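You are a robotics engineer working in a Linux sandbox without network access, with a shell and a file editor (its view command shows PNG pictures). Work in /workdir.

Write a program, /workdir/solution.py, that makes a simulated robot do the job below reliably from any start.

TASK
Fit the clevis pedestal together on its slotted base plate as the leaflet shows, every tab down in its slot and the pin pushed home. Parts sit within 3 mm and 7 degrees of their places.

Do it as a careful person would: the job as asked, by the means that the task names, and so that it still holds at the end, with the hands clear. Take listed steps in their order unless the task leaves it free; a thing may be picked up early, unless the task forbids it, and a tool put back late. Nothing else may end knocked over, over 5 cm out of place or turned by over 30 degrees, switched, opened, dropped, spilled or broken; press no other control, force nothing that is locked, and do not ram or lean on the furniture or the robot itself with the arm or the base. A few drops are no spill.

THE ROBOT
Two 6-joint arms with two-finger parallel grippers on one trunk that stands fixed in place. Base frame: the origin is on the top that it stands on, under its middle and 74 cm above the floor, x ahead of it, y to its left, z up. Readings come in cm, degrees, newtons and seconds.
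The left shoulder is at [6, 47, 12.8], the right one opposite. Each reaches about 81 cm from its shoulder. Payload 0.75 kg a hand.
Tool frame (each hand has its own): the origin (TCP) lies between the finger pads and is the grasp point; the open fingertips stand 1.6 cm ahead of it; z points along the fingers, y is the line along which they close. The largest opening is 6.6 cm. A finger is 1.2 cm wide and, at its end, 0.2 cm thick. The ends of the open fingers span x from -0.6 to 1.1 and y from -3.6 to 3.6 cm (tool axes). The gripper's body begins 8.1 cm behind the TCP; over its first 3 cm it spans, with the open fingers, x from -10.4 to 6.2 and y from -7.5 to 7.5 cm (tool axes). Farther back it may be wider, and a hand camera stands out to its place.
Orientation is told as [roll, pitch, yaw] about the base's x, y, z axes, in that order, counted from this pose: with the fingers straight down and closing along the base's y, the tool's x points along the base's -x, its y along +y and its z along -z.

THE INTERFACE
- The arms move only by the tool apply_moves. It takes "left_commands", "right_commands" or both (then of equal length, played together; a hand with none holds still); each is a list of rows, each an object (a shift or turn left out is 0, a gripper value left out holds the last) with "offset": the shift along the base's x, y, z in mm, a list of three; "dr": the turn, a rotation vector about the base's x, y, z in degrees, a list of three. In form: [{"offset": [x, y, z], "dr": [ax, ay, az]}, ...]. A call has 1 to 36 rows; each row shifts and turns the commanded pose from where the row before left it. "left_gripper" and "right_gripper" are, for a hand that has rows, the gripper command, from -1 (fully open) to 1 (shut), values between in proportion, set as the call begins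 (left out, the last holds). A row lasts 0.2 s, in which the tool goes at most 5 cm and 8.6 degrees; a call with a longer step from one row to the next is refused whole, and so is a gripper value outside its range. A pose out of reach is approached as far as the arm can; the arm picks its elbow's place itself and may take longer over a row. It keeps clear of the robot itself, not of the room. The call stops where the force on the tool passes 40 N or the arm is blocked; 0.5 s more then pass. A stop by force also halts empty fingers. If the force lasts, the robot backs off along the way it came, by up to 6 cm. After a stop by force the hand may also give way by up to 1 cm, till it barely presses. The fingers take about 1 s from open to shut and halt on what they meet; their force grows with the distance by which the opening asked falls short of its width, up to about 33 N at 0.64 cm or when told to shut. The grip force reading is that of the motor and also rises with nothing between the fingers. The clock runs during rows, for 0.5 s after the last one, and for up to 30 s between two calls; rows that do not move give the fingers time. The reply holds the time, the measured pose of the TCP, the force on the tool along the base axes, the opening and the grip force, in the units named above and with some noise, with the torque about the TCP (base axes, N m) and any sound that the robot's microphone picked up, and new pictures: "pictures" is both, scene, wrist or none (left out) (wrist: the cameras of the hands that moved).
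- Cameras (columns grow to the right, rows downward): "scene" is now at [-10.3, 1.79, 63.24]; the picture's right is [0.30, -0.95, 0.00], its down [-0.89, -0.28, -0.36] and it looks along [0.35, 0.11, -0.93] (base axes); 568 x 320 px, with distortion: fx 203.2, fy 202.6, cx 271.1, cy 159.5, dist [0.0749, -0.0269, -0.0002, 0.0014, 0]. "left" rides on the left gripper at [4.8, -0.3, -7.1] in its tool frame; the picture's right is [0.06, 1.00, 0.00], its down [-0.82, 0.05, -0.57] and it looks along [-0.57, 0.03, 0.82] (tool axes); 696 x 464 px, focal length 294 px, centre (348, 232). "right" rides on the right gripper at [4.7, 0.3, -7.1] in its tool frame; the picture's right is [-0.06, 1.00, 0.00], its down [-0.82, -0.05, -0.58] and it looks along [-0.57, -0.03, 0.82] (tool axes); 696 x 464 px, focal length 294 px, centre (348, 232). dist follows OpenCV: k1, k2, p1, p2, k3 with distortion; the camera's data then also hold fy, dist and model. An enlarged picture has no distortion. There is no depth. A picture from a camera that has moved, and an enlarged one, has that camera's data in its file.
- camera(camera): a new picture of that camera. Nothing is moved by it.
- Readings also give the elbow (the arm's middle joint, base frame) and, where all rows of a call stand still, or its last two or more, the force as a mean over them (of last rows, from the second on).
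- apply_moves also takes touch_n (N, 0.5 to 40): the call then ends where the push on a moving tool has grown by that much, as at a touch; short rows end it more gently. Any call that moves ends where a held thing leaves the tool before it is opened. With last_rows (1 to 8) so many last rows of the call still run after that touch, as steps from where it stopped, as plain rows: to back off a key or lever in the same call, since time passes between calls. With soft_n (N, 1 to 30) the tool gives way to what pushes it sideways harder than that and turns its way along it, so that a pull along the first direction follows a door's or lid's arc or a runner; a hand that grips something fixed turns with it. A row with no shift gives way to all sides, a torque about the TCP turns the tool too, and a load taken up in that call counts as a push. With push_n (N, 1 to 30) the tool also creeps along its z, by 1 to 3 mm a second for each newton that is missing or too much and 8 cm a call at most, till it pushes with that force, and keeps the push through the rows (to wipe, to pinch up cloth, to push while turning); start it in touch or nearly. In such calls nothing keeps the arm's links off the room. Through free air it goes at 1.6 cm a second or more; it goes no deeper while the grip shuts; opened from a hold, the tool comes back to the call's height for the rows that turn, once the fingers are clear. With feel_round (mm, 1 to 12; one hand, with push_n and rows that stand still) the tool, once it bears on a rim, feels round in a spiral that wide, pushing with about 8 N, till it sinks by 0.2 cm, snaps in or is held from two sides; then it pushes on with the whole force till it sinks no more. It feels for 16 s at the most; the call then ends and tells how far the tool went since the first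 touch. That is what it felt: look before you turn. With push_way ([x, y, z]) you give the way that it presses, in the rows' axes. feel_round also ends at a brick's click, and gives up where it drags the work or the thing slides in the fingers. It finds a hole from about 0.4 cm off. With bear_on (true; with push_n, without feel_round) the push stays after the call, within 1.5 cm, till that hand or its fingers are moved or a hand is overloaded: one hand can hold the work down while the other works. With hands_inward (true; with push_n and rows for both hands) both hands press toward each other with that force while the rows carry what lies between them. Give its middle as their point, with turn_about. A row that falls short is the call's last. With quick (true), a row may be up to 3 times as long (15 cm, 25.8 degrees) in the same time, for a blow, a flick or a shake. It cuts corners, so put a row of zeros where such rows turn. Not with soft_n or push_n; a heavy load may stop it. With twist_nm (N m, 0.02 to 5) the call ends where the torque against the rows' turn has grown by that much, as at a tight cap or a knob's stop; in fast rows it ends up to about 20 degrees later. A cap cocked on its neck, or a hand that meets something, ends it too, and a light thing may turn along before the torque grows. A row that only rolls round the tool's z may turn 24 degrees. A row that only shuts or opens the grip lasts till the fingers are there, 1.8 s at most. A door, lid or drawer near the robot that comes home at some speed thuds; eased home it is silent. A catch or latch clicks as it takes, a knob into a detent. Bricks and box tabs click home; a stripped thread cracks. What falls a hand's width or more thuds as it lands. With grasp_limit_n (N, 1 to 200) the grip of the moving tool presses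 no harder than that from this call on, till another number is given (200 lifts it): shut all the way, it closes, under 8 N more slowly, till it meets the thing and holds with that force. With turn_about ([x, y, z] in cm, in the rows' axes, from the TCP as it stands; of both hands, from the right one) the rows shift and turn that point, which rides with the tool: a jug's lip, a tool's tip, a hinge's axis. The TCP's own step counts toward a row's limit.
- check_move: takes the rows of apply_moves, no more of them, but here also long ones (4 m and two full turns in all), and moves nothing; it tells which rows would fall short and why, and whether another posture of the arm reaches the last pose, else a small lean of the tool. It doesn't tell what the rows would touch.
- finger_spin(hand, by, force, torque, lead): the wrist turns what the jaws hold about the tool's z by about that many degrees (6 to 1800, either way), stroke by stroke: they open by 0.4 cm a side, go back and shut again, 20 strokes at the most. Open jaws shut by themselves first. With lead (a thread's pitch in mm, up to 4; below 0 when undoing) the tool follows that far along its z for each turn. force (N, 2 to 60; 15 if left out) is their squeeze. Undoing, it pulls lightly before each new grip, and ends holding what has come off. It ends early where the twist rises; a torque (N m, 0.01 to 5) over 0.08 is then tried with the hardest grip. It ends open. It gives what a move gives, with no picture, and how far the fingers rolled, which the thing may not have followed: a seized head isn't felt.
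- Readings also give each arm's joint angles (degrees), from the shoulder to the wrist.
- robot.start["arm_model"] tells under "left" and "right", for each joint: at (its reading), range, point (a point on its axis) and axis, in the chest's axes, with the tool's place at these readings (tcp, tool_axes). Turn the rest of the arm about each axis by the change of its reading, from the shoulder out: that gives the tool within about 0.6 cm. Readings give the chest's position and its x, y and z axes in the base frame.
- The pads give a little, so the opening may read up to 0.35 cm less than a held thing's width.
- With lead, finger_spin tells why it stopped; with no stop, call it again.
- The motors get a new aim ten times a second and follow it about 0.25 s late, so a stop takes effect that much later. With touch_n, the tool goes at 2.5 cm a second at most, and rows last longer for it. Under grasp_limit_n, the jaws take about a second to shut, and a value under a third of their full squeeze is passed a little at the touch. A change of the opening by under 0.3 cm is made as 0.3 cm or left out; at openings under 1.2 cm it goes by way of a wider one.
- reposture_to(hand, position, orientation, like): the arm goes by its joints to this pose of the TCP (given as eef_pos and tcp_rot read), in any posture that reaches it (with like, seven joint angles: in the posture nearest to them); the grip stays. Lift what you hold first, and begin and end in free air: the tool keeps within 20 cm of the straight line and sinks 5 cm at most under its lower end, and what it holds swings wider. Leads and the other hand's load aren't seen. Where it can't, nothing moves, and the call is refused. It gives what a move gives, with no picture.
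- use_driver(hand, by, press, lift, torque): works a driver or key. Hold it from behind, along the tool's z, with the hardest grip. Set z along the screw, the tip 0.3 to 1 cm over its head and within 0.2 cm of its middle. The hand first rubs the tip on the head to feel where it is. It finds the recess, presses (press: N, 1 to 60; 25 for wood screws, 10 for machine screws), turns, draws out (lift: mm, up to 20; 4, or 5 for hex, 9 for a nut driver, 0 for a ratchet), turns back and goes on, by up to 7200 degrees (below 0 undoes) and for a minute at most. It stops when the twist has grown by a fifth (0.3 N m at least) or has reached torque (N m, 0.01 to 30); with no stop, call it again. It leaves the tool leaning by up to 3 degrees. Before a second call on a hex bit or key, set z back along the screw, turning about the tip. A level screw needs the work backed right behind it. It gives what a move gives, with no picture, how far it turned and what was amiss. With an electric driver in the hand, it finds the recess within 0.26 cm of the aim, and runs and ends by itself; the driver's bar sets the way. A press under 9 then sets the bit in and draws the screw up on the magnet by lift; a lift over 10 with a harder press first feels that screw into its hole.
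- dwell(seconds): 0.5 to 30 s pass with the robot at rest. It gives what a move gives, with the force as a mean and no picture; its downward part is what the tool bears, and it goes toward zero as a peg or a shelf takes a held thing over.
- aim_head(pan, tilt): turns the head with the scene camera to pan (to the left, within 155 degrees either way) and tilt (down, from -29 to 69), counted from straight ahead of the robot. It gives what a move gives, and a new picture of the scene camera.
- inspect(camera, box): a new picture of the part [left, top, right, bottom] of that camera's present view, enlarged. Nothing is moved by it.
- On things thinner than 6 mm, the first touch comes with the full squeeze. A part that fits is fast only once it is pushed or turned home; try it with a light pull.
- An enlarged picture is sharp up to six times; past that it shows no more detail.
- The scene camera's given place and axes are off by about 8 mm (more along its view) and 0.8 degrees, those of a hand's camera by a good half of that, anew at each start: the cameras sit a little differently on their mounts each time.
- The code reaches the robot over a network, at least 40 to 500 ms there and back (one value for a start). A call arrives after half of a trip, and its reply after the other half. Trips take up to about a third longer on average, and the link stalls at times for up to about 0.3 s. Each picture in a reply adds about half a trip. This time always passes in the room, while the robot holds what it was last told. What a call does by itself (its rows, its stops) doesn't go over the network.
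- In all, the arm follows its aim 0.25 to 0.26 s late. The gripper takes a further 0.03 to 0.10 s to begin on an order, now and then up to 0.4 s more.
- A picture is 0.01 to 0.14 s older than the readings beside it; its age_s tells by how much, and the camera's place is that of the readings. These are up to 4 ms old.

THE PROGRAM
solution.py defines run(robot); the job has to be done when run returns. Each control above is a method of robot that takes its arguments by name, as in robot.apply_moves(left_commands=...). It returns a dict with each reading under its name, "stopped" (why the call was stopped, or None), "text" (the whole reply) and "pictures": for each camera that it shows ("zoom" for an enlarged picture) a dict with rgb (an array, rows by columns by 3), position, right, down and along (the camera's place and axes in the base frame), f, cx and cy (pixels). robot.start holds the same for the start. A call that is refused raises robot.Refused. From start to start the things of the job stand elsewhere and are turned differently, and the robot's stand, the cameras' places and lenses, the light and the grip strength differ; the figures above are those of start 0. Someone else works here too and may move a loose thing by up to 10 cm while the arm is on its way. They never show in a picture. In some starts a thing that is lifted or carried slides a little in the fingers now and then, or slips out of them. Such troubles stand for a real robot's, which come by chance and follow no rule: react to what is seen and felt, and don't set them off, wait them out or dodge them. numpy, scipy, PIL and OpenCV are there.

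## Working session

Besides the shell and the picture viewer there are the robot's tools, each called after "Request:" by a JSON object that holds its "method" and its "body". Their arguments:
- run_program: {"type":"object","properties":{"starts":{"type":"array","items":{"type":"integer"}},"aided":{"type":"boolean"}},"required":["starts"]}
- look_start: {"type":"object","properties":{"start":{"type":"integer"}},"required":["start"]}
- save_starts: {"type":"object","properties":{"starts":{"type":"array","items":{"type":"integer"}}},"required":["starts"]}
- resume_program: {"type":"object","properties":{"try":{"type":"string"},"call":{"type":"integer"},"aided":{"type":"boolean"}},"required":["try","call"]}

Start 0 reads:
clock: 0.0
left_eef_pos: [30.59, 38.91, 26.63]
left_tcp_rot: [0.4, 0.9, -0.1]
left_wrist_force: [0.5, -0.3, 0.3]
left_moment: [-0.05, 0.01, -0.02]
left_width: 6.6
left_grasp_force: 0.1
left_joint angles: [18.3, -17.9, 0.0, 101.3, -0.1, 97.6, 18.1]
left_elbow: [2.6, 48.08, 43.21]
right_eef_pos: [39.5, -46.88, 20.21]
right_tcp_rot: [-0.1, 1.1, 0.0]
right_wrist_force: [-0.4, -0.6, -0.4]
right_moment: [0.01, -0.01, -0.01]
right_width: 6.6
right_grasp_force: 0.0
right_joint angles: [0.2, -3.7, 0.0, 99.3, -0.1, 85.5, 0.2]
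right_elbow: [9.99, -46.98, 43.09]
chest position: [-0.0, -0.01, 12.8]
chest axes: [[1.0, 0.0, 0.0], [0.0, 1.0, 0.0], [0.0, 0.0, 1.0]]
head pan, tilt: [17.4, 68.8]
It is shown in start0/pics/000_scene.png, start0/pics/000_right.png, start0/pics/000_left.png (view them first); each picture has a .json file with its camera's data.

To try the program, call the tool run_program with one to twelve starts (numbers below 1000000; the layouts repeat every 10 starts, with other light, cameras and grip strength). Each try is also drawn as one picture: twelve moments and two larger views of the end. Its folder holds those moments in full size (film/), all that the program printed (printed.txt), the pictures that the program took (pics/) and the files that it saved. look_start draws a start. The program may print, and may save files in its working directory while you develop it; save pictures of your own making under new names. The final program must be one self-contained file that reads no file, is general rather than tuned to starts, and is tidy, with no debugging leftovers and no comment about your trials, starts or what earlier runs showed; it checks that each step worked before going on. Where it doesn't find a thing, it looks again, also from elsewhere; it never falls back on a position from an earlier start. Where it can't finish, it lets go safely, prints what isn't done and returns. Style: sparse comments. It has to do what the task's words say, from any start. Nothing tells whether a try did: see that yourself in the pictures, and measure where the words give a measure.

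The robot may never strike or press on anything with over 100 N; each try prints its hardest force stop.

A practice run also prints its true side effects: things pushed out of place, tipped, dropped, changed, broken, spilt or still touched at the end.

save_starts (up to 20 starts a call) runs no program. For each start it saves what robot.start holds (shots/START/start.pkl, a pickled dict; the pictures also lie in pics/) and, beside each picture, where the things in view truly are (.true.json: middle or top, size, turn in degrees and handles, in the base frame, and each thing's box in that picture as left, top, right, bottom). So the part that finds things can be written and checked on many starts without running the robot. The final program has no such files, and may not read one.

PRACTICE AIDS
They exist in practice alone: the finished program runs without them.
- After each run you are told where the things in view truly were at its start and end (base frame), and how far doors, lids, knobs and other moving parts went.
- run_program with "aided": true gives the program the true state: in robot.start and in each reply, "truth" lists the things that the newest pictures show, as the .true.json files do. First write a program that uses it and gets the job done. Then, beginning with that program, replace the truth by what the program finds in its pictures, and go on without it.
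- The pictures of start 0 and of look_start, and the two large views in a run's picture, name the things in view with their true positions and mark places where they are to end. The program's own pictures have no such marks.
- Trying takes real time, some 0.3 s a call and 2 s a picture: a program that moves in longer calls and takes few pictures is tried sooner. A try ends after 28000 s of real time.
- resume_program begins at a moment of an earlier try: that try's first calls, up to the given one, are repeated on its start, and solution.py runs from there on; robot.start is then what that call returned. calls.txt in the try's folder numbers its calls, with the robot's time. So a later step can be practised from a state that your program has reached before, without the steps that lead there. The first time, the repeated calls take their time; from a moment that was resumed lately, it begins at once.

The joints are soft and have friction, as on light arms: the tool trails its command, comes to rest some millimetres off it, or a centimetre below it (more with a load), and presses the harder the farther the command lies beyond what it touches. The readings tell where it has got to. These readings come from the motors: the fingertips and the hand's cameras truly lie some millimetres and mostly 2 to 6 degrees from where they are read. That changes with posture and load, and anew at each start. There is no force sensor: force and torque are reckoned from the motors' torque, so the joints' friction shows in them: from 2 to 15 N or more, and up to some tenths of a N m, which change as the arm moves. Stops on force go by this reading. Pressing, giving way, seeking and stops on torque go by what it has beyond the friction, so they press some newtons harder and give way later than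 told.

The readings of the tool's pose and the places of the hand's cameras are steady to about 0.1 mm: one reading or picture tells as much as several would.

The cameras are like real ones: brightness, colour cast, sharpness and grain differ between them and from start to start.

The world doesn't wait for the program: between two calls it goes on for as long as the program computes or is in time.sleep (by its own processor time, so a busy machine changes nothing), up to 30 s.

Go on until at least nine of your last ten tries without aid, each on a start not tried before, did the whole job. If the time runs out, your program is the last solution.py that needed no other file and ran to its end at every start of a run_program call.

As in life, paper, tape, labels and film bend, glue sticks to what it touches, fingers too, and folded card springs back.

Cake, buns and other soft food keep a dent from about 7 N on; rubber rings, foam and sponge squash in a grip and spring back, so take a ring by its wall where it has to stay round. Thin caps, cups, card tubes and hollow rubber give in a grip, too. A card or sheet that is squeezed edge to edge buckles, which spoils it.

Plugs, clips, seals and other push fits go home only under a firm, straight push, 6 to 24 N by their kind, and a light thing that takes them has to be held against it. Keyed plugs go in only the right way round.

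```bash
cd /workdir; ls -laR . | head -50; cat start0/pics/*.json; nproc; free -g; python3 -c "import numpy, scipy, cv2; print(numpy.__version__, scipy.__version__, cv2.__version__)"; python3 --version
```

```text
.:
total 16
drwxr-xr-x  4 agent agent 4096 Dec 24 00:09 .
drwxr-xr-x 22 root  root  4096 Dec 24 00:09 ..
drwxr-xr-x  2 agent agent 4096 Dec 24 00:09 pics
drwxr-xr-x  3 agent agent 4096 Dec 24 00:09 start0

./pics:
total 8
drwxr-xr-x 2 agent agent 4096 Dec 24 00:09 .
drwxr-xr-x 4 agent agent 4096 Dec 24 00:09 ..

./start0:
total 12
drwxr-xr-x 3 agent agent 4096 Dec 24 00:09 .
drwxr-xr-x 4 agent agent 4096 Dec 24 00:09 ..
drwxr-xr-x 2 agent agent 4096 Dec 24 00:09 pics

./start0/pics:
total 1056
drwxr-xr-x 2 agent agent   4096 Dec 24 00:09 .
drwxr-xr-x 3 agent agent   4096 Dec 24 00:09 ..
-rw-r--r-- 1 agent agent    194 Jan  1  1970 000_left.json
-rw-r--r-- 1 agent agent 385900 Jan  1  1970 000_left.png
-rw-r--r-- 1 agent agent    198 Jan  1  1970 000_right.json
-rw-r--r-- 1 agent agent 396915 Jan  1  1970 000_right.png
-rw-r--r-- 1 agent agent    271 Jan  1  1970 000_scene.json
-rw-r--r-- 1 agent agent 270746 Jan  1  1970 000_scene.png
{"position": [25.96, 38.57, 33.9], "right": [-0.0587, 0.9983, 0.0081], "down": [0.8265, 0.0441, 0.5612], "along": [0.5598, 0.0398, -0.8277], "f": 294.2, "cx": 348.0, "cy": 232.0, "age_s": 0.038}{"position": [34.87, -46.59, 27.41], "right": [0.0584, 0.9982, -0.0027], "down": [0.8281, -0.0468, 0.5587], "along": [0.5576, -0.0349, -0.8293], "f": 294.2, "cx": 348.0, "cy": 232.0, "age_s": 0.022}{"position": [-10.3, 1.79, 63.24], "right": [0.2993, -0.9542, 0.0], "down": [-0.8893, -0.279, -0.3624], "along": [0.3457, 0.1085, -0.932], "f": 203.2, "cx": 271.1, "cy": 159.5, "fy": 202.6, "dist": [0.0749, -0.0269, -0.0002, 0.0014, 0], "model":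 "radial", "age_s": 0.044}2
               total        used        free      shared  buff/cache   available
Mem:               3           0           3           0           0           3
Swap:              0           0           0
2.3.5 1.16.1 4.12.0
Python 3.13.15
```

View /workdir/start0/pics/000_scene.png

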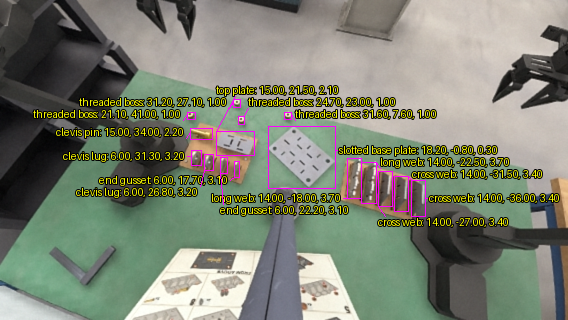

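View /workdir/start0/pics/000_right.png

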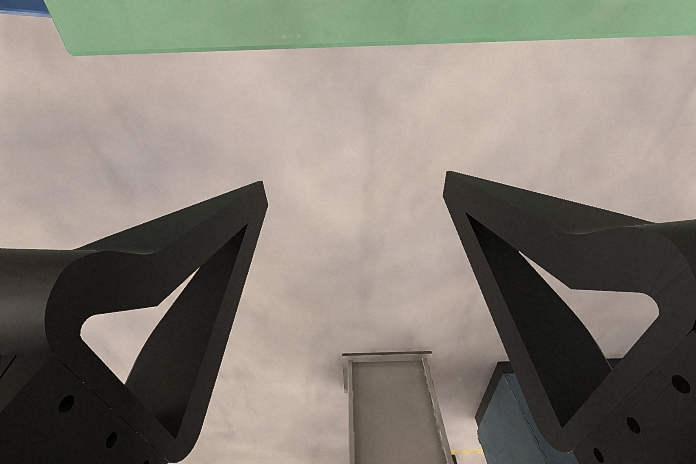

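View /workdir/start0/pics/000_left.png

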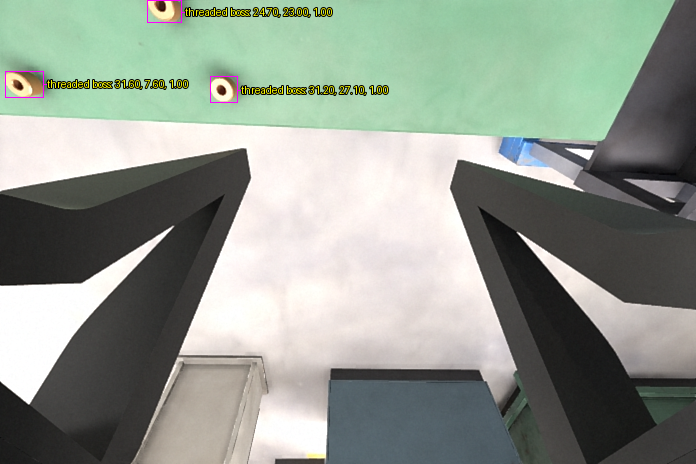

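Request:
{"method": "save_starts", "body": {"starts": [0,1,2,3,4,5,6,7,8,9,10,11,12,13,14,15,16,17,18,19]}}

```text
shots/0: start.pkl, pics/000_scene.true.json, pics/000_right.true.json, pics/000_left.true.json
shots/1: start.pkl, pics/000_scene.true.json, pics/000_right.true.json, pics/000_left.true.json
shots/2: start.pkl, pics/000_scene.true.json, pics/000_right.true.json, pics/000_left.true.json
shots/3: start.pkl, pics/000_scene.true.json, pics/000_right.true.json, pics/000_left.true.json
shots/4: start.pkl, pics/000_scene.true.json, pics/000_right.true.json, pics/000_left.true.json
shots/5: start.pkl, pics/000_scene.true.json, pics/000_right.true.json, pics/000_left.true.json
shots/6: start.pkl, pics/000_scene.true.json, pics/000_right.true.json, pics/000_left.true.json
shots/7: start.pkl, pics/000_scene.true.json, pics/000_right.true.json, pics/000_left.true.json
shots/8: start.pkl, pics/000_scene.true.json, pics/000_right.true.json, pics/000_left.true.json
shots/9: start.pkl, pics/000_scene.true.json, pics/000_right.true.json, pics/000_left.true.json
shots/10: start.pkl, pics/000_scene.true.json, pics/000_right.true.json, pics/000_left.true.json
shots/11: start.pkl, pics/000_scene.true.json, pics/000_right.true.json, pics/000_left.true.json
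shots/12: start.pkl, pics/000_scene.true.json, pics/000_right.true.json, pics/000_left.true.json
shots/13: start.pkl, pics/000_scene.true.json, pics/000_right.true.json, pics/000_left.true.json
shots/14: start.pkl, pics/000_scene.true.json, pics/000_right.true.json, pics/000_left.true.json
shots/15: start.pkl, pics/000_scene.true.json, pics/000_right.true.json, pics/000_left.true.json
shots/16: start.pkl, pics/000_scene.true.json, pics/000_right.true.json, pics/000_left.true.json
shots/17: start.pkl, pics/000_scene.true.json, pics/000_right.true.json, pics/000_left.true.json
shots/18: start.pkl, pics/000_scene.true.json, pics/000_right.true.json, pics/000_left.true.json
shots/19: start.pkl, pics/000_scene.true.json, pics/000_right.true.json, pics/000_left.true.json
```

Request:
{"method": "look_start", "body": {"start": 1}}

```text
clock: 0.0
left_eef_pos: [29.66, 37.11, 24.61]
left_tcp_rot: [0.3, 1.0, 0.1]
left_wrist_force: [0.4, 0.5, 1.0]
left_moment: [-0.01, -0.01, 0.03]
left_width: 6.61
left_grasp_force: 0.1
left_joint angles: [22.6, -18.6, 0.0, 105.9, 0.1, 93.8, 22.7]
left_elbow: [2.31, 48.5, 43.1]
right_eef_pos: [28.67, 1.32, 20.36]
right_tcp_rot: [-1.0, 0.5, 0.5]
right_wrist_force: [0.8, 0.2, 0.2]
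right_moment: [0.04, 0.06, -0.01]
right_width: 6.61
right_grasp_force: 0.1
right_joint angles: [64.8, 47.4, 0.0, 19.8, 0.1, 114.0, 64.3]
right_elbow: [17.09, -23.39, 28.71]
chest position: [-0.01, -0.02, 12.81]
chest axes: [[1.0, 0.0004, 0.0], [-0.0004, 1.0, 0.0], [0.0, 0.0, 1.0]]
head pan, tilt: [5.9, 68.8]
pictures: runs/002_start1/pics/000_scene.png, runs/002_start1/pics/000_right.png, runs/002_start1/pics/000_left.png
```

```bash
cd /workdir; cat shots/0/pics/000_scene.true.json; echo; python3 -c "
import pickle,pprint
s=pickle.load(open('shots/0/start.pkl','rb'))
for k,v in s.items():
    if k=='pictures':
        for c,p in v.items(): print(c,{a:(b if a!='rgb' else b.shape) for a,b in p.items()})
    else: print(k); pprint.pprint(v,width=200)
"
```

```text
{"time_s": 0.0, "things": [{"name": "slotted base plate", "centre": [18.2, -0.8, 0.3], "size": [19.0, 13.0, 0.6], "yaw": 61.0, "tilt": 0, "foot_top_z": [0.0, 0.6], "box": [268, 126, 335, 188]}, {"name": "long web", "centre": [14.0, -18.0, 3.7], "size": [12.0, 0.5, 6.1], "yaw": -180.0, "tilt": 0, "foot_top_z": [0.6, 6.7], "box": [347, 158, 361, 198]}, {"name": "end gusset", "centre": [6.0, 17.7, 3.1], "size": [4.0, 0.5, 4.9], "yaw": 180.0, "tilt": 0, "foot_top_z": [0.6, 5.6], "box": [234, 161, 239, 177]}, {"name": "clevis lug", "centre": [6.0, 26.8, 3.2], "size": [4.4, 0.6, 5.2], "yaw": -180.0, "tilt": 0, "foot_top_z": [0.6, 5.8], "box": [204, 154, 213, 170]}, {"name": "long web", "centre": [14.0, -22.5, 3.7], "size": [12.0, 0.5, 6.1], "yaw": -180.0, "tilt": 0, "foot_top_z": [0.6, 6.7], "box": [361, 162, 376, 203]}, {"name": "end gusset", "centre": [6.0, 22.2, 3.1], "size": [4.0, 0.5, 4.9], "yaw": 180.0, "tilt": 0, "foot_top_z": [0.6, 5.6], "box": [220, 157, 227, 173]}, {"name": "clevis lug", "centre": [6.0, 31.3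, 3.2], "size": [4.4, 0.6, 5.2], "yaw": -180.0, "tilt": 0, "foot_top_z": [0.6, 5.8], "box": [191, 150, 201, 165]}, {"name": "cross web", "centre": [14.0, -27.0, 3.4], "size": [11.0, 0.5, 5.6], "yaw": -180.0, "tilt": 0, "foot_top_z": [0.6, 6.2], "box": [378, 171, 392, 206]}, {"name": "cross web", "centre": [14.0, -31.5, 3.4], "size": [11.0, 0.5, 5.6], "yaw": -180.0, "tilt": 0, "foot_top_z": [0.6, 6.2], "box": [394, 176, 408, 211]}, {"name": "cross web", "centre": [14.0, -36.0, 3.4], "size": [11.0, 0.5, 5.6], "yaw": -180.0, "tilt": 0, "foot_top_z": [0.6, 6.2], "box": [411, 180, 425, 216]}, {"name": "threaded boss", "centre": [31.6, 7.6, 1.0], "size": [2.2, 2.2, 1.9], "yaw": 75.0, "tilt": 0, "foot_top_z": [0.0, 1.9], "box": [284, 112, 291, 119]}, {"name": "threaded boss", "centre": [24.7, 23.0, 1.0], "size": [2.2, 2.2, 1.9], "yaw": 62.0, "tilt": 0, "foot_top_z": [0.0, 1.9], "box": [238, 116, 244, 124]}, {"name": "threaded boss", "centre": [31.2, 27.1, 1.0], "size": [2.2, 2.2, 1.9], "yaw": 91.0, "tilt": 0, "foot_top_z": [0.0, 1.9], "box": [233, 99, 240, 107]}, {"name": "threaded boss", "centre": [21.1, 41.0, 1.0], "size": [2.2, 2.2, 1.9], "yaw": 56.0, "tilt": 0, "foot_top_z": [0.0, 1.9], "box": [187, 112, 195, 119]}, {"name": "top plate", "centre": [15.0, 21.5, 2.1], "size": [12.0, 5.6, 0.6], "yaw": 90.0, "tilt": 0, "foot_top_z": [1.8, 2.4], "box": [216, 131, 254, 155]}, {"name": "clevis pin", "centre": [15.0, 34.0, 2.2], "size": [7.0, 2.4, 2.4], "yaw": 90.0, "tilt": 4, "foot_top_z": [0.9, 3.5], "box": [190, 128, 212, 139]}]}
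stopped
None
text
('clock: 0.0\n'
 'left_eef_pos: [30.59, 38.91, 26.63]\n'
 'left_tcp_rot: [0.4, 0.9, -0.1]\n'
 'left_wrist_force: [0.5, -0.3, 0.3]\n'
 'left_moment: [-0.05, 0.01, -0.02]\n'
 'left_width: 6.6\n'
 'left_grasp_force: 0.1\n'
 'left_joint angles: [18.3, -17.9, 0.0, 101.3, -0.1, 97.6, 18.1]\n'
 'left_elbow: [2.6, 48.08, 43.21]\n'
 'right_eef_pos: [39.5, -46.88, 20.21]\n'
 'right_tcp_rot: [-0.1, 1.1, 0.0]\n'
 'right_wrist_force: [-0.4, -0.6, -0.4]\n'
 'right_moment: [0.01, -0.01, -0.01]\n'
 'right_width: 6.6\n'
 'right_grasp_force: 0.0\n'
 'right_joint angles: [0.2, -3.7, 0.0, 99.3, -0.1, 85.5, 0.2]\n'
 'right_elbow: [9.99, -46.98, 43.09]\n'
 'chest position: [-0.0, -0.01, 12.8]\n'
 'chest axes: [[1.0, 0.0, 0.0], [0.0, 1.0, 0.0], [0.0, 0.0, 1.0]]\n'
 'head pan, tilt: [17.4, 68.8]')
clock
0.0
left_eef_pos
[30.59, 38.91, 26.63]
left_tcp_rot
[0.4, 0.9, -0.1]
left_wrist_force
[0.5, -0.3, 0.3]
left_moment
[-0.05, 0.01, -0.02]
left_width
6.6
left_grasp_force
0.1
left_joint angles
[18.3, -17.9, 0.0, 101.3, -0.1, 97.6, 18.1]
left_elbow
[2.6, 48.08, 43.21]
right_eef_pos
[39.5, -46.88, 20.21]
right_tcp_rot
[-0.1, 1.1, 0.0]
right_wrist_force
[-0.4, -0.6, -0.4]
right_moment
[0.01, -0.01, -0.01]
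right_width
6.6
right_grasp_force
0.0
right_joint angles
[0.2, -3.7, 0.0, 99.3, -0.1, 85.5, 0.2]
right_elbow
[9.99, -46.98, 43.09]
chest position
[-0.0, -0.01, 12.8]
chest axes
[[1.0, 0.0, 0.0], [0.0, 1.0, 0.0], [0.0, 0.0, 1.0]]
head pan, tilt
[17.4, 68.8]
scene {'position': array([-10.3 ,   1.79,  63.24]), 'right': array([ 0.2993, -0.9542,  0.    ]), 'down': array([-0.8893, -0.279 , -0.3624]), 'along': array([ 0.3457,  0.1085, -0.932 ]), 'f': 203.2, 'cx': 271.1, 'cy': 159.5, 'fy': 202.6, 'dist': array([ 0.0749, -0.0269, -0.0002,  0.0014,  0.    ]), 'model': 'radial', 'age_s': 0.044, 'rgb': (320, 568, 3)}
right {'position': array([ 34.87, -46.59,  27.41]), 'right': array([ 0.0584,  0.9982, -0.0027]), 'down': array([ 0.8281, -0.0468,  0.5587]), 'along': array([ 0.5576, -0.0349, -0.8293]), 'f': 294.2, 'cx': 348.0, 'cy': 232.0, 'age_s': 0.022, 'rgb': (464, 696, 3)}
left {'position': array([25.96, 38.57, 33.9 ]), 'right': array([-0.0587,  0.9983,  0.0081]), 'down': array([0.8265, 0.0441, 0.5612]), 'along': array([ 0.5598,  0.0398, -0.8277]), 'f': 294.2, 'cx': 348.0, 'cy': 232.0, 'age_s': 0.038, 'rgb': (464, 696, 3)}
arm_model
{'left': {'at': [18.28, -17.93, 0.0, 101.35, -0.09, 97.61, 18.12],
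          'axis': [[0.0, 0.0, -1.0], [0.3136, 0.9496, 0.0], [0.0, 0.0, 0.0], [0.3136, 0.9496, 0.0], [-0.9433, 0.3115, -0.1146], [0.3134, 0.9496, 0.0015], [0.0167, -0.0071, 0.9998]],
          'point': [[6.0, 47.0, -4.8], [6.0, 47.0, 0.0], [6.0, 47.0, 0.0], [2.61, 48.12, 30.38], [21.48, 41.89, 32.67], [30.91, 38.77, 33.82], [30.74, 38.85, 23.34]],
          'range': [[-175.0, 175.0], [-104.0, 70.0], [0.0, 0.0], [2.0, 178.0], [-175.0, 175.0], [-105.0, 126.0], [-175.0, 175.0]],
          'slides': [False, False, False, False, False, False, False],
          'tcp': [30.59, 38.92, 13.85],
          'tool_axes': [[-0.9999, 0.0016, 0.0159], [0.0018, 1.0, 0.0071], [-0.0159, 0.0071, -0.9998]]},
 'right': {'at': [0.25, -3.68, 0.0, 99.3, -0.1, 85.5, 0.18],
           'axis': [[0.0, 0.0, 1.0], [-0.0043, 1.0, 0.0], [0.0, 0.0, 0.0], [-0.0043, 1.0, 0.0], [0.9952, 0.0043, -0.098], [-0.0045, 1.0, -0.0017], [-0.0196, -0.0018, -0.9998]],
           'point': [[6.0, -47.0, -4.8], [6.0, -47.0, 0.0], [6.0, -47.0, 0.0], [10.02, -46.98, 30.32], [29.92, -46.9, 28.36], [39.87, -46.85, 27.38], [39.67, -46.87, 16.91]],
           'range': [[-175.0, 175.0], [-104.0, 70.0], [0.0, 0.0], [2.0, 178.0], [-175.0, 175.0], [-105.0, 126.0], [-175.0, 175.0]],
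           'slides': [False, False, False, False, False, False, False],
           'tcp': [39.49, -46.89, 7.41],
           'tool_axes': [[-0.9998, -0.0006, 0.0188], [-0.0006, 1.0, -0.0018], [-0.0188, -0.0018, -0.9998]]}}
```

View /workdir/runs/002_start1/pics/000_right.png

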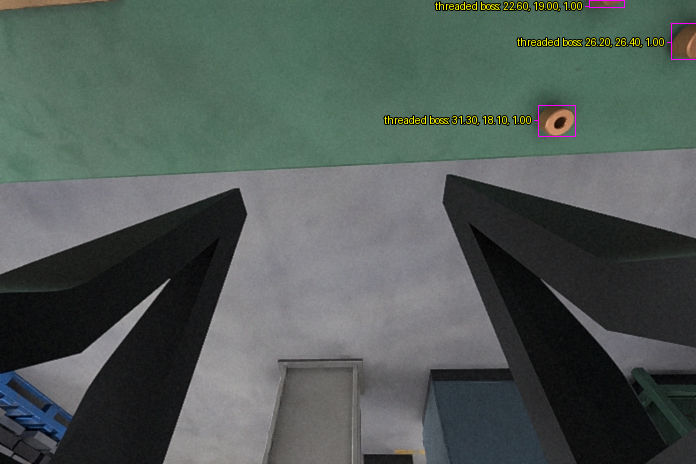

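View /workdir/runs/002_start1/pics/000_scene.png

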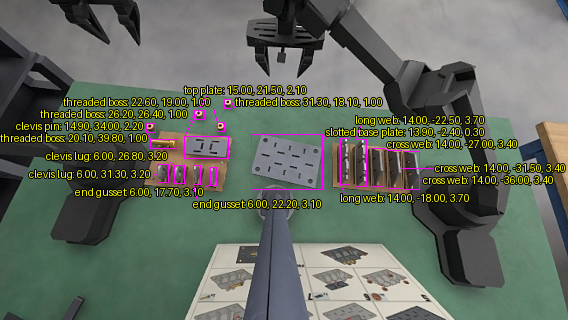

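```bash
cd /workdir; python3 -c "
import json,pickle
for s in range(20):
    t=json.load(open(f'shots/{s}/pics/000_scene.true.json'))
    st=pickle.load(open(f'shots/{s}/start.pkl','rb'))
    print('---',s, st['left_eef_pos'], st['right_eef_pos'], st['head pan, tilt'], st['pictures']['scene']['position'], [ (c,p['f'],p['rgb'].shape[:2]) for c,p in st['pictures'].items()], st['arm_model']['left']['point'][1], st['chest position'])
    if s<11:
      for th in t['things']: print('   ',th['name'],th['centre'],th['size'],th['yaw'],th['tilt'], {k:v for k,v in th.items() if k not in ('name','centre','size','yaw','tilt','box','foot_top_z')})
"
python3 -c "
from PIL import Image
import pickle,numpy as np
ims=[pickle.load(open(f'/workdir/shots/{s}/start.pkl','rb'))['pictures']['scene']['rgb'] for s in range(12)]
H=max(i.shape[0] for i in ims);W=max(i.shape[1] for i in ims)
o=np.zeros((H*4,W*3,3),np.uint8)
for k,i in enumerate(ims): o[k//3*H:k//3*H+i.shape[0],k%3*W:k%3*W+i.shape[1]]=i
Image.fromarray(o).save('/workdir/pics/all.png')
"
```

```text
--- 0 [30.59, 38.91, 26.63] [39.5, -46.88, 20.21] [17.4, 68.8] [-10.3    1.79  63.24] [('scene', 203.2, (320, 568)), ('right', 294.2, (464, 696)), ('left', 294.2, (464, 696))] [6.0, 47.0, 0.0] [-0.0, -0.01, 12.8]
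    slotted base plate [18.2, -0.8, 0.3] [19.0, 13.0, 0.6] 61.0 0 {}
    long web [14.0, -18.0, 3.7] [12.0, 0.5, 6.1] -180.0 0 {}
    end gusset [6.0, 17.7, 3.1] [4.0, 0.5, 4.9] 180.0 0 {}
    clevis lug [6.0, 26.8, 3.2] [4.4, 0.6, 5.2] -180.0 0 {}
    long web [14.0, -22.5, 3.7] [12.0, 0.5, 6.1] -180.0 0 {}
    end gusset [6.0, 22.2, 3.1] [4.0, 0.5, 4.9] 180.0 0 {}
    clevis lug [6.0, 31.3, 3.2] [4.4, 0.6, 5.2] -180.0 0 {}
    cross web [14.0, -27.0, 3.4] [11.0, 0.5, 5.6] -180.0 0 {}
    cross web [14.0, -31.5, 3.4] [11.0, 0.5, 5.6] -180.0 0 {}
    cross web [14.0, -36.0, 3.4] [11.0, 0.5, 5.6] -180.0 0 {}
    threaded boss [31.6, 7.6, 1.0] [2.2, 2.2, 1.9] 75.0 0 {}
    threaded boss [24.7, 23.0, 1.0] [2.2, 2.2, 1.9] 62.0 0 {}
    threaded boss [31.2, 27.1, 1.0] [2.2, 2.2, 1.9] 91.0 0 {}
    threaded boss [21.1, 41.0, 1.0] [2.2, 2.2, 1.9] 56.0 0 {}
    top plate [15.0, 21.5, 2.1] [12.0, 5.6, 0.6] 90.0 0 {}
    clevis pin [15.0, 34.0, 2.2] [7.0, 2.4, 2.4] 90.0 4 {}
--- 1 [29.66, 37.11, 24.61] [28.67, 1.32, 20.36] [5.9, 68.8] [-10.06   0.62  63.24] [('scene', 218.4, (320, 568)), ('right', 294.2, (464, 696)), ('left', 294.2, (464, 696))] [6.0, 47.0, 0.0] [-0.01, -0.02, 12.81]
    slotted base plate [13.9, -2.4, 0.3] [19.0, 13.0, 0.6] 82.0 0 {}
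    long web [14.0, -18.0, 3.7] [12.0, 0.5, 6.1] -180.0 0 {}
    end gusset [6.0, 17.7, 3.1] [4.0, 0.5, 4.9] -180.0 0 {}
    clevis lug [6.0, 26.8, 3.2] [4.4, 0.6, 5.2] -180.0 0 {}
    long web [14.0, -22.5, 3.7] [12.0, 0.5, 6.1] -180.0 0 {}
    end gusset [6.0, 22.2, 3.1] [4.0, 0.5, 4.9] -180.0 0 {}
    clevis lug [6.0, 31.3, 3.2] [4.4, 0.6, 5.2] -180.0 0 {}
    cross web [14.0, -27.0, 3.4] [11.0, 0.5, 5.6] -180.0 0 {}
    cross web [14.0, -31.5, 3.4] [11.0, 0.5, 5.6] -180.0 0 {}
    cross web [14.0, -36.0, 3.4] [11.0, 0.5, 5.6] -180.0 0 {}
    threaded boss [31.3, 18.1, 1.0] [2.2, 2.2, 1.9] 98.0 0 {}
    threaded boss [22.6, 19.0, 1.0] [2.2, 2.2, 1.9] 89.0 0 {}
    threaded boss [26.2, 26.4, 1.0] [2.2, 2.2, 1.9] 114.0 0 {}
    threaded boss [20.1, 39.8, 1.0] [2.2, 2.2, 1.9] 91.0 0 {}
    top plate [15.0, 21.5, 2.1] [12.0, 5.6, 0.6] 90.0 0 {}
    clevis pin [14.9, 34.0, 2.2] [7.0, 2.4, 2.4] 90.0 4 {}
--- 2 [28.7, 30.52, 32.9] [39.48, -46.94, 20.26] [-6.5, 60.2] [-8.88 -0.81 64.22] [('scene', 246.6, (320, 568)), ('right', 294.2, (464, 696)), ('left', 294.2, (464, 696))] [6.0, 47.0, 0.0] [-0.01, 0.0, 12.8]
    slotted base plate [14.3, -4.5, 0.3] [19.0, 13.0, 0.6] 88.0 0 {}
    long web [14.0, -18.0, 3.7] [12.0, 0.5, 6.1] -180.0 0 {}
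    end gusset [6.0, 17.7, 3.1] [4.0, 0.5, 4.9] 180.0 0 {}
    clevis lug [6.0, 26.8, 3.2] [4.4, 0.6, 5.2] -180.0 0 {}
    long web [14.0, -22.5, 3.7] [12.0, 0.5, 6.1] -180.0 0 {}
    end gusset [6.0, 22.2, 3.1] [4.0, 0.5, 4.9] 180.0 0 {}
    clevis lug [6.0, 31.3, 3.2] [4.4, 0.6, 5.2] -180.0 0 {}
    cross web [14.0, -27.0, 3.4] [11.0, 0.5, 5.6] -180.0 0 {}
    cross web [14.0, -31.5, 3.4] [11.0, 0.5, 5.6] -180.0 0 {}
    cross web [14.0, -36.0, 3.4] [11.0, 0.5, 5.6] -180.0 0 {}
    threaded boss [19.2, 8.7, 1.0] [2.2, 2.2, 1.9] 89.0 0 {}
    threaded boss [26.5, 10.7, 1.0] [2.2, 2.2, 1.9] 106.0 0 {}
    threaded boss [31.9, 19.2, 1.0] [2.2, 2.2, 1.9] 102.0 0 {}
    threaded boss [25.5, 25.7, 1.0] [2.2, 2.2, 1.9] 127.0 0 {}
    top plate [13.2, 22.1, 2.1] [12.0, 5.6, 0.6] 89.0 0 {}
    clevis pin [15.0, 34.0, 2.2] [7.0, 2.4, 2.4] 90.0 4 {}
--- 3 [32.01, 42.47, 27.23] [39.45, -46.96, 20.2] [-14.6, 68.8] [-10.22  -1.51  63.24] [('scene', 209.8, (320, 568)), ('right', 294.2, (464, 696)), ('left', 294.2, (464, 696))] [6.0, 47.0, 0.0] [0.0, -0.02, 12.81]
    slotted base plate [14.4, 0.1, 0.3] [19.0, 13.0, 0.6] 82.0 0 {}
    long web [14.0, -18.0, 3.7] [12.0, 0.5, 6.1] -180.0 0 {}
    end gusset [6.0, 17.7, 3.1] [4.0, 0.5, 4.9] 180.0 0 {}
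    clevis lug [6.0, 26.8, 3.2] [4.4, 0.6, 5.2] -180.0 0 {}
    long web [14.0, -22.5, 3.7] [12.0, 0.5, 6.1] -180.0 0 {}
    end gusset [6.0, 22.2, 3.1] [4.0, 0.5, 4.9] 180.0 0 {}
    clevis lug [6.0, 31.3, 3.2] [4.4, 0.6, 5.2] -180.0 0 {}
    cross web [14.0, -27.0, 3.4] [11.0, 0.5, 5.6] -180.0 0 {}
    cross web [14.0, -31.5, 3.4] [11.0, 0.5, 5.6] -180.0 0 {}
    cross web [14.0, -36.0, 3.4] [11.0, 0.5, 5.6] -180.0 0 {}
    threaded boss [24.8, 14.4, 1.0] [2.2, 2.2, 1.9] 91.0 0 {}
    threaded boss [28.2, 21.5, 1.0] [2.2, 2.2, 1.9] 101.0 0 {}
    threaded boss [28.6, 26.0, 1.0] [2.2, 2.2, 1.9] 109.0 0 {}
    threaded boss [31.3, 31.8, 1.0] [2.2, 2.2, 1.9] 77.0 0 {}
    top plate [14.6, 21.9, 2.1] [12.0, 5.6, 0.6] 92.0 0 {}
    clevis pin [15.0, 34.0, 2.2] [7.0, 2.4, 2.4] 90.0 4 {}
--- 4 [37.3, 40.21, 27.35] [39.48, -46.97, 20.21] [7.8, 68.8] [-10.08   0.8   63.24] [('scene', 261.3, (320, 568)), ('right', 294.2, (464, 696)), ('left', 294.2, (464, 696))] [6.0, 47.0, 0.0] [-0.01, 0.0, 12.8]
    slotted base plate [18.1, -0.6, 0.3] [19.0, 13.0, 0.6] 84.0 0 {}
    long web [14.0, -18.0, 3.7] [12.0, 0.5, 6.1] -180.0 0 {}
    end gusset [6.0, 17.7, 3.1] [4.0, 0.5, 4.9] 180.0 0 {}
    clevis lug [6.0, 26.8, 3.2] [4.4, 0.6, 5.2] -180.0 0 {}
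    long web [14.0, -22.5, 3.7] [12.0, 0.5, 6.1] -180.0 0 {}
    end gusset [6.0, 22.2, 3.1] [4.0, 0.5, 4.9] 180.0 0 {}
    clevis lug [6.0, 31.3, 3.2] [4.4, 0.6, 5.2] -180.0 0 {}
    cross web [14.0, -27.0, 3.4] [11.0, 0.5, 5.6] -180.0 0 {}
    cross web [14.0, -31.5, 3.4] [11.0, 0.5, 5.6] -180.0 0 {}
    cross web [14.0, -36.0, 3.4] [11.0, 0.5, 5.6] -180.0 0 {}
    threaded boss [29.7, 12.1, 1.0] [2.2, 2.2, 1.9] 87.0 0 {}
    threaded boss [30.8, 22.3, 1.0] [2.2, 2.2, 1.9] 58.0 0 {}
    threaded boss [24.1, 21.7, 1.0] [2.2, 2.2, 1.9] 127.0 0 {}
    threaded boss [25.2, 29.2, 1.0] [2.2, 2.2, 1.9] 76.0 0 {}
    top plate [15.0, 21.5, 2.1] [12.0, 5.6, 0.6] 90.0 0 {}
    clevis pin [15.0, 34.0, 2.2] [7.0, 2.4, 2.4] 90.0 4 {}
--- 5 [33.1, 38.54, 32.91] [28.6, 1.43, 20.36] [4.5, 66.0] [-9.64  0.49 63.55] [('scene', 208.7, (320, 568)), ('right', 294.2, (464, 696)), ('left', 294.2, (464, 696))] [6.0, 47.0, 0.0] [-0.0, -0.01, 12.8]
    slotted base plate [15.5, 1.6, 0.3] [19.0, 13.0, 0.6] 83.0 0 {}
    long web [14.0, -18.0, 3.7] [12.0, 0.5, 6.1] -180.0 0 {}
    end gusset [6.0, 17.7, 3.1] [4.0, 0.5, 4.9] -180.0 0 {}
    clevis lug [6.0, 26.8, 3.2] [4.4, 0.6, 5.2] -180.0 0 {}
    long web [14.0, -22.5, 3.7] [12.0, 0.5, 6.1] -180.0 0 {}
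    end gusset [6.0, 22.2, 3.1] [4.0, 0.5, 4.9] -180.0 0 {}
    clevis lug [6.0, 31.3, 3.2] [4.4, 0.6, 5.2] -180.0 0 {}
    cross web [14.0, -27.0, 3.4] [11.0, 0.5, 5.6] -180.0 0 {}
    cross web [14.0, -31.5, 3.4] [11.0, 0.5, 5.6] -180.0 0 {}
    cross web [14.0, -36.0, 3.4] [11.0, 0.5, 5.6] -180.0 0 {}
    threaded boss [27.3, 9.1, 1.0] [2.2, 2.2, 1.9] 116.0 0 {}
    threaded boss [23.1, 24.0, 1.0] [2.2, 2.2, 1.9] 65.0 0 {}
    threaded boss [29.7, 22.9, 1.0] [2.2, 2.2, 1.9] 55.0 0 {}
    threaded boss [22.8, 30.9, 1.0] [2.2, 2.2, 1.9] 98.0 0 {}
    top plate [13.2, 22.0, 2.1] [12.0, 5.6, 0.6] 90.0 0 {}
    clevis pin [14.9, 34.0, 2.2] [7.0, 2.4, 2.4] 90.0 4 {}
--- 6 [27.2, 39.69, 32.01] [28.62, 0.6, 20.31] [4.4, 59.6] [-8.79  0.55 64.29] [('scene', 223.1, (320, 568)), ('right', 294.2, (464, 696)), ('left', 294.2, (464, 696))] [6.0, 47.0, 0.0] [0.01, -0.0, 12.78]
    slotted base plate [16.2, -2.0, 0.3] [19.0, 13.0, 0.6] 96.0 0 {}
    long web [19.0, -18.0, 3.7] [12.0, 0.5, 6.1] -180.0 0 {}
    end gusset [11.0, 17.7, 3.1] [4.0, 0.5, 4.9] 180.0 0 {}
    clevis lug [11.0, 26.8, 3.2] [4.4, 0.6, 5.2] -180.0 0 {}
    long web [19.0, -22.5, 3.7] [12.0, 0.5, 6.1] -180.0 0 {}
    end gusset [11.0, 22.2, 3.1] [4.0, 0.5, 4.9] 180.0 0 {}
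    clevis lug [11.0, 31.3, 3.2] [4.4, 0.6, 5.2] -180.0 0 {}
    cross web [19.0, -27.0, 3.4] [11.0, 0.5, 5.6] -180.0 0 {}
    cross web [19.0, -31.5, 3.4] [11.0, 0.5, 5.6] -180.0 0 {}
    cross web [19.0, -36.0, 3.4] [11.0, 0.5, 5.6] -180.0 0 {}
    threaded boss [29.0, 12.3, 1.0] [2.2, 2.2, 1.9] 107.0 0 {}
    threaded boss [29.8, 18.7, 1.0] [2.2, 2.2, 1.9] 68.0 0 {}
    threaded boss [28.1, 26.9, 1.0] [2.2, 2.2, 1.9] 76.0 0 {}
    threaded boss [25.1, 41.1, 1.0] [2.2, 2.2, 1.9] 122.0 0 {}
    top plate [20.0, 21.5, 2.1] [12.0, 5.6, 0.6] 90.0 0 {}
    clevis pin [20.0, 34.0, 2.2] [7.0, 2.4, 2.4] 90.0 4 {}
--- 7 [36.93, 41.05, 31.45] [39.47, -47.04, 20.22] [-12.5, 61.2] [-9.14 -1.52 64.1 ] [('scene', 214.8, (320, 568)), ('right', 294.2, (464, 696)), ('left', 294.2, (464, 696))] [6.0, 47.0, 0.0] [0.01, -0.0, 12.81]
    slotted base plate [16.5, -0.9, 0.3] [19.0, 13.0, 0.6] 75.0 0 {}
    long web [14.0, -18.0, 3.7] [12.0, 0.5, 6.1] -180.0 0 {}
    end gusset [6.0, 17.7, 3.1] [4.0, 0.5, 4.9] 180.0 0 {}
    clevis lug [6.0, 26.8, 3.2] [4.4, 0.6, 5.2] -180.0 0 {}
    long web [14.0, -22.5, 3.7] [12.0, 0.5, 6.1] -180.0 0 {}
    end gusset [6.0, 22.2, 3.1] [4.0, 0.5, 4.9] 180.0 0 {}
    clevis lug [6.0, 31.3, 3.2] [4.4, 0.6, 5.2] -180.0 0 {}
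    cross web [14.0, -27.0, 3.4] [11.0, 0.5, 5.6] -180.0 0 {}
    cross web [14.0, -31.5, 3.4] [11.0, 0.5, 5.6] -180.0 0 {}
    cross web [14.0, -36.0, 3.4] [11.0, 0.5, 5.6] -180.0 0 {}
    threaded boss [30.4, 12.4, 1.0] [2.2, 2.2, 1.9] 82.0 0 {}
    threaded boss [31.4, 17.4, 1.0] [2.2, 2.2, 1.9] 102.0 0 {}
    threaded boss [31.3, 23.4, 1.0] [2.2, 2.2, 1.9] 67.0 0 {}
    threaded boss [23.5, 26.4, 1.0] [2.2, 2.2, 1.9] 73.0 0 {}
    top plate [14.8, 21.9, 2.1] [12.0, 5.6, 0.6] 90.0 0 {}
    clevis pin [15.0, 34.0, 2.2] [7.0, 2.4, 2.4] 90.0 4 {}
--- 8 [27.96, 41.94, 29.32] [39.45, -46.95, 20.22] [5.6, 55.9] [-8.34  0.75 64.78] [('scene', 213.5, (320, 568)), ('right', 294.2, (464, 696)), ('left', 294.2, (464, 696))] [6.0, 47.0, 0.0] [-0.02, -0.0, 12.8]
    slotted base plate [17.3, -2.3, 0.3] [19.0, 13.0, 0.6] 90.0 0 {}
    long web [14.0, -18.0, 3.7] [12.0, 0.5, 6.1] -180.0 0 {}
    end gusset [6.0, 17.7, 3.1] [4.0, 0.5, 4.9] 180.0 0 {}
    clevis lug [6.0, 26.8, 3.2] [4.4, 0.6, 5.2] -180.0 0 {}
    long web [14.0, -22.5, 3.7] [12.0, 0.5, 6.1] -180.0 0 {}
    end gusset [6.0, 22.2, 3.1] [4.0, 0.5, 4.9] 180.0 0 {}
    clevis lug [6.0, 31.3, 3.2] [4.4, 0.6, 5.2] -180.0 0 {}
    cross web [14.0, -27.0, 3.4] [11.0, 0.5, 5.6] -180.0 0 {}
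    cross web [14.0, -31.5, 3.4] [11.0, 0.5, 5.6] -180.0 0 {}
    cross web [14.0, -36.0, 3.4] [11.0, 0.5, 5.6] -180.0 0 {}
    threaded boss [27.9, 9.4, 1.0] [2.2, 2.2, 1.9] 68.0 0 {}
    threaded boss [30.4, 19.2, 1.0] [2.2, 2.2, 1.9] 70.0 0 {}
    threaded boss [25.0, 23.6, 1.0] [2.2, 2.2, 1.9] 84.0 0 {}
    threaded boss [25.5, 35.1, 1.0] [2.2, 2.2, 1.9] 118.0 0 {}
    top plate [13.6, 21.7, 2.1] [12.0, 5.6, 0.6] 84.0 0 {}
    clevis pin [15.0, 34.0, 2.2] [7.0, 2.4, 2.4] 90.0 4 {}
--- 9 [32.43, 38.31, 25.38] [39.46, -46.99, 20.18] [15.4, 68.7] [-10.22   1.59  63.25] [('scene', 202.5, (320, 568)), ('right', 294.2, (464, 696)), ('left', 294.2, (464, 696))] [6.0, 47.0, 0.0] [0.01, -0.02, 12.78]
    slotted base plate [17.5, -1.3, 0.3] [19.0, 13.0, 0.6] 76.0 0 {}
    long web [19.0, -18.0, 3.7] [12.0, 0.5, 6.1] -180.0 0 {}
    end gusset [11.0, 17.7, 3.1] [4.0, 0.5, 4.9] 180.0 0 {}
    clevis lug [11.0, 26.8, 3.2] [4.4, 0.6, 5.2] -180.0 0 {}
    long web [19.0, -22.5, 3.7] [12.0, 0.5, 6.1] -180.0 0 {}
    end gusset [11.0, 22.2, 3.1] [4.0, 0.5, 4.9] 180.0 0 {}
    clevis lug [11.0, 31.3, 3.2] [4.4, 0.6, 5.2] -180.0 0 {}
    cross web [19.0, -27.0, 3.4] [11.0, 0.5, 5.6] -180.0 0 {}
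    cross web [19.0, -31.5, 3.4] [11.0, 0.5, 5.6] -180.0 0 {}
    cross web [19.0, -36.0, 3.4] [11.0, 0.5, 5.6] -180.0 0 {}
    threaded boss [30.0, 17.4, 1.0] [2.2, 2.2, 1.9] 71.0 0 {}
    threaded boss [34.5, 18.1, 1.0] [2.2, 2.2, 1.9] 130.0 0 {}
    threaded boss [27.4, 26.9, 1.0] [2.2, 2.2, 1.9] 85.0 0 {}
    threaded boss [28.8, 40.4, 1.0] [2.2, 2.2, 1.9] 53.0 0 {}
    top plate [20.0, 21.5, 2.1] [12.0, 5.6, 0.6] 90.0 0 {}
    clevis pin [20.0, 34.0, 2.2] [7.0, 2.4, 2.4] 90.0 4 {}
--- 10 [28.73, 38.48, 27.63] [39.48, -46.9, 20.22] [4.4, 65.9] [-9.64  0.49 63.54] [('scene', 252.3, (320, 568)), ('right', 294.2, (464, 696)), ('left', 294.2, (464, 696))] [6.0, 47.0, 0.0] [-0.01, 0.01, 12.8]
    slotted base plate [18.2, -0.8, 0.3] [19.0, 13.0, 0.6] 61.0 0 {}
    long web [14.0, -18.0, 3.7] [12.0, 0.5, 6.1] -180.0 0 {}
    end gusset [6.0, 17.7, 3.1] [4.0, 0.5, 4.9] 180.0 0 {}
    clevis lug [6.0, 26.8, 3.2] [4.4, 0.6, 5.2] -180.0 0 {}
    long web [14.0, -22.5, 3.7] [12.0, 0.5, 6.1] -180.0 0 {}
    end gusset [6.0, 22.2, 3.1] [4.0, 0.5, 4.9] 180.0 0 {}
    clevis lug [6.0, 31.3, 3.2] [4.4, 0.6, 5.2] -180.0 0 {}
    cross web [14.0, -27.0, 3.4] [11.0, 0.5, 5.6] -180.0 0 {}
    cross web [14.0, -31.5, 3.4] [11.0, 0.5, 5.6] -180.0 0 {}
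    cross web [14.0, -36.0, 3.4] [11.0, 0.5, 5.6] -180.0 0 {}
    threaded boss [31.6, 7.6, 1.0] [2.2, 2.2, 1.9] 75.0 0 {}
    threaded boss [24.7, 23.0, 1.0] [2.2, 2.2, 1.9] 62.0 0 {}
    threaded boss [31.2, 27.1, 1.0] [2.2, 2.2, 1.9] 91.0 0 {}
    threaded boss [21.1, 41.0, 1.0] [2.2, 2.2, 1.9] 56.0 0 {}
    top plate [15.0, 21.5, 2.1] [12.0, 5.6, 0.6] 90.0 0 {}
    clevis pin [15.0, 34.0, 2.2] [7.0, 2.4, 2.4] 90.0 4 {}
--- 11 [30.03, 41.84, 30.28] [28.65, 1.51, 20.35] [-2.2, 68.8] [-10.04  -0.24  63.24] [('scene', 261.3, (320, 568)), ('right', 294.2, (464, 696)), ('left', 294.2, (464, 696))] [6.0, 47.0, 0.0] [0.01, -0.01, 12.81]
--- 12 [27.6, 31.49, 31.98] [39.47, -46.93, 20.23] [-5.5, 66.0] [-9.66 -0.62 63.54] [('scene', 225.5, (320, 568)), ('right', 294.2, (464, 696)), ('left', 294.2, (464, 696))] [6.0, 47.0, 0.0] [0.0, -0.01, 12.79]
--- 13 [34.59, 46.1, 24.3] [39.43, -46.94, 20.22] [8.6, 68.8] [-10.1    0.89  63.24] [('scene', 262.0, (320, 568)), ('right', 294.2, (464, 696)), ('left', 294.2, (464, 696))] [6.0, 47.0, 0.0] [-0.0, 0.0, 12.81]
--- 14 [26.95, 37.26, 31.88] [28.62, 1.59, 20.52] [3.4, 58.8] [-8.67  0.43 64.4 ] [('scene', 209.6, (320, 568)), ('right', 294.2, (464, 696)), ('left', 294.2, (464, 696))] [6.0, 47.0, 0.0] [0.02, -0.0, 12.79]
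--- 15 [29.1, 34.59, 33.02] [39.47, -47.02, 20.23] [4.8, 57.3] [-8.49  0.63 64.6 ] [('scene', 205.1, (320, 568)), ('right', 294.2, (464, 696)), ('left', 294.2, (464, 696))] [6.0, 47.0, 0.0] [-0.0, 0.03, 12.79]
--- 16 [29.02, 30.25, 32.56] [39.48, -46.92, 20.22] [-1.5, 56.5] [-8.37 -0.2  64.69] [('scene', 228.3, (320, 568)), ('right', 294.2, (464, 696)), ('left', 294.2, (464, 696))] [6.0, 47.0, 0.0] [0.01, 0.01, 12.78]
--- 17 [30.64, 40.89, 28.39] [39.46, -47.04, 20.21] [-1.9, 61.2] [-8.97 -0.23 64.1 ] [('scene', 209.6, (320, 568)), ('right', 294.2, (464, 696)), ('left', 294.2, (464, 696))] [6.0, 47.0, 0.0] [-0.01, -0.01, 12.79]
--- 18 [27.91, 39.04, 28.52] [39.49, -46.96, 20.22] [8.4, 65.9] [-9.69  0.93 63.55] [('scene', 238.5, (320, 568)), ('right', 294.2, (464, 696)), ('left', 294.2, (464, 696))] [6.0, 47.0, 0.0] [-0.01, 0.0, 12.82]
--- 19 [32.09, 45.91, 27.73] [28.72, 1.42, 20.71] [-13.1, 68.8] [-10.18  -1.36  63.25] [('scene', 219.9, (320, 568)), ('right', 294.2, (464, 696)), ('left', 294.2, (464, 696))] [6.0, 47.0, 0.0] [-0.0, -0.0, 12.8]
```

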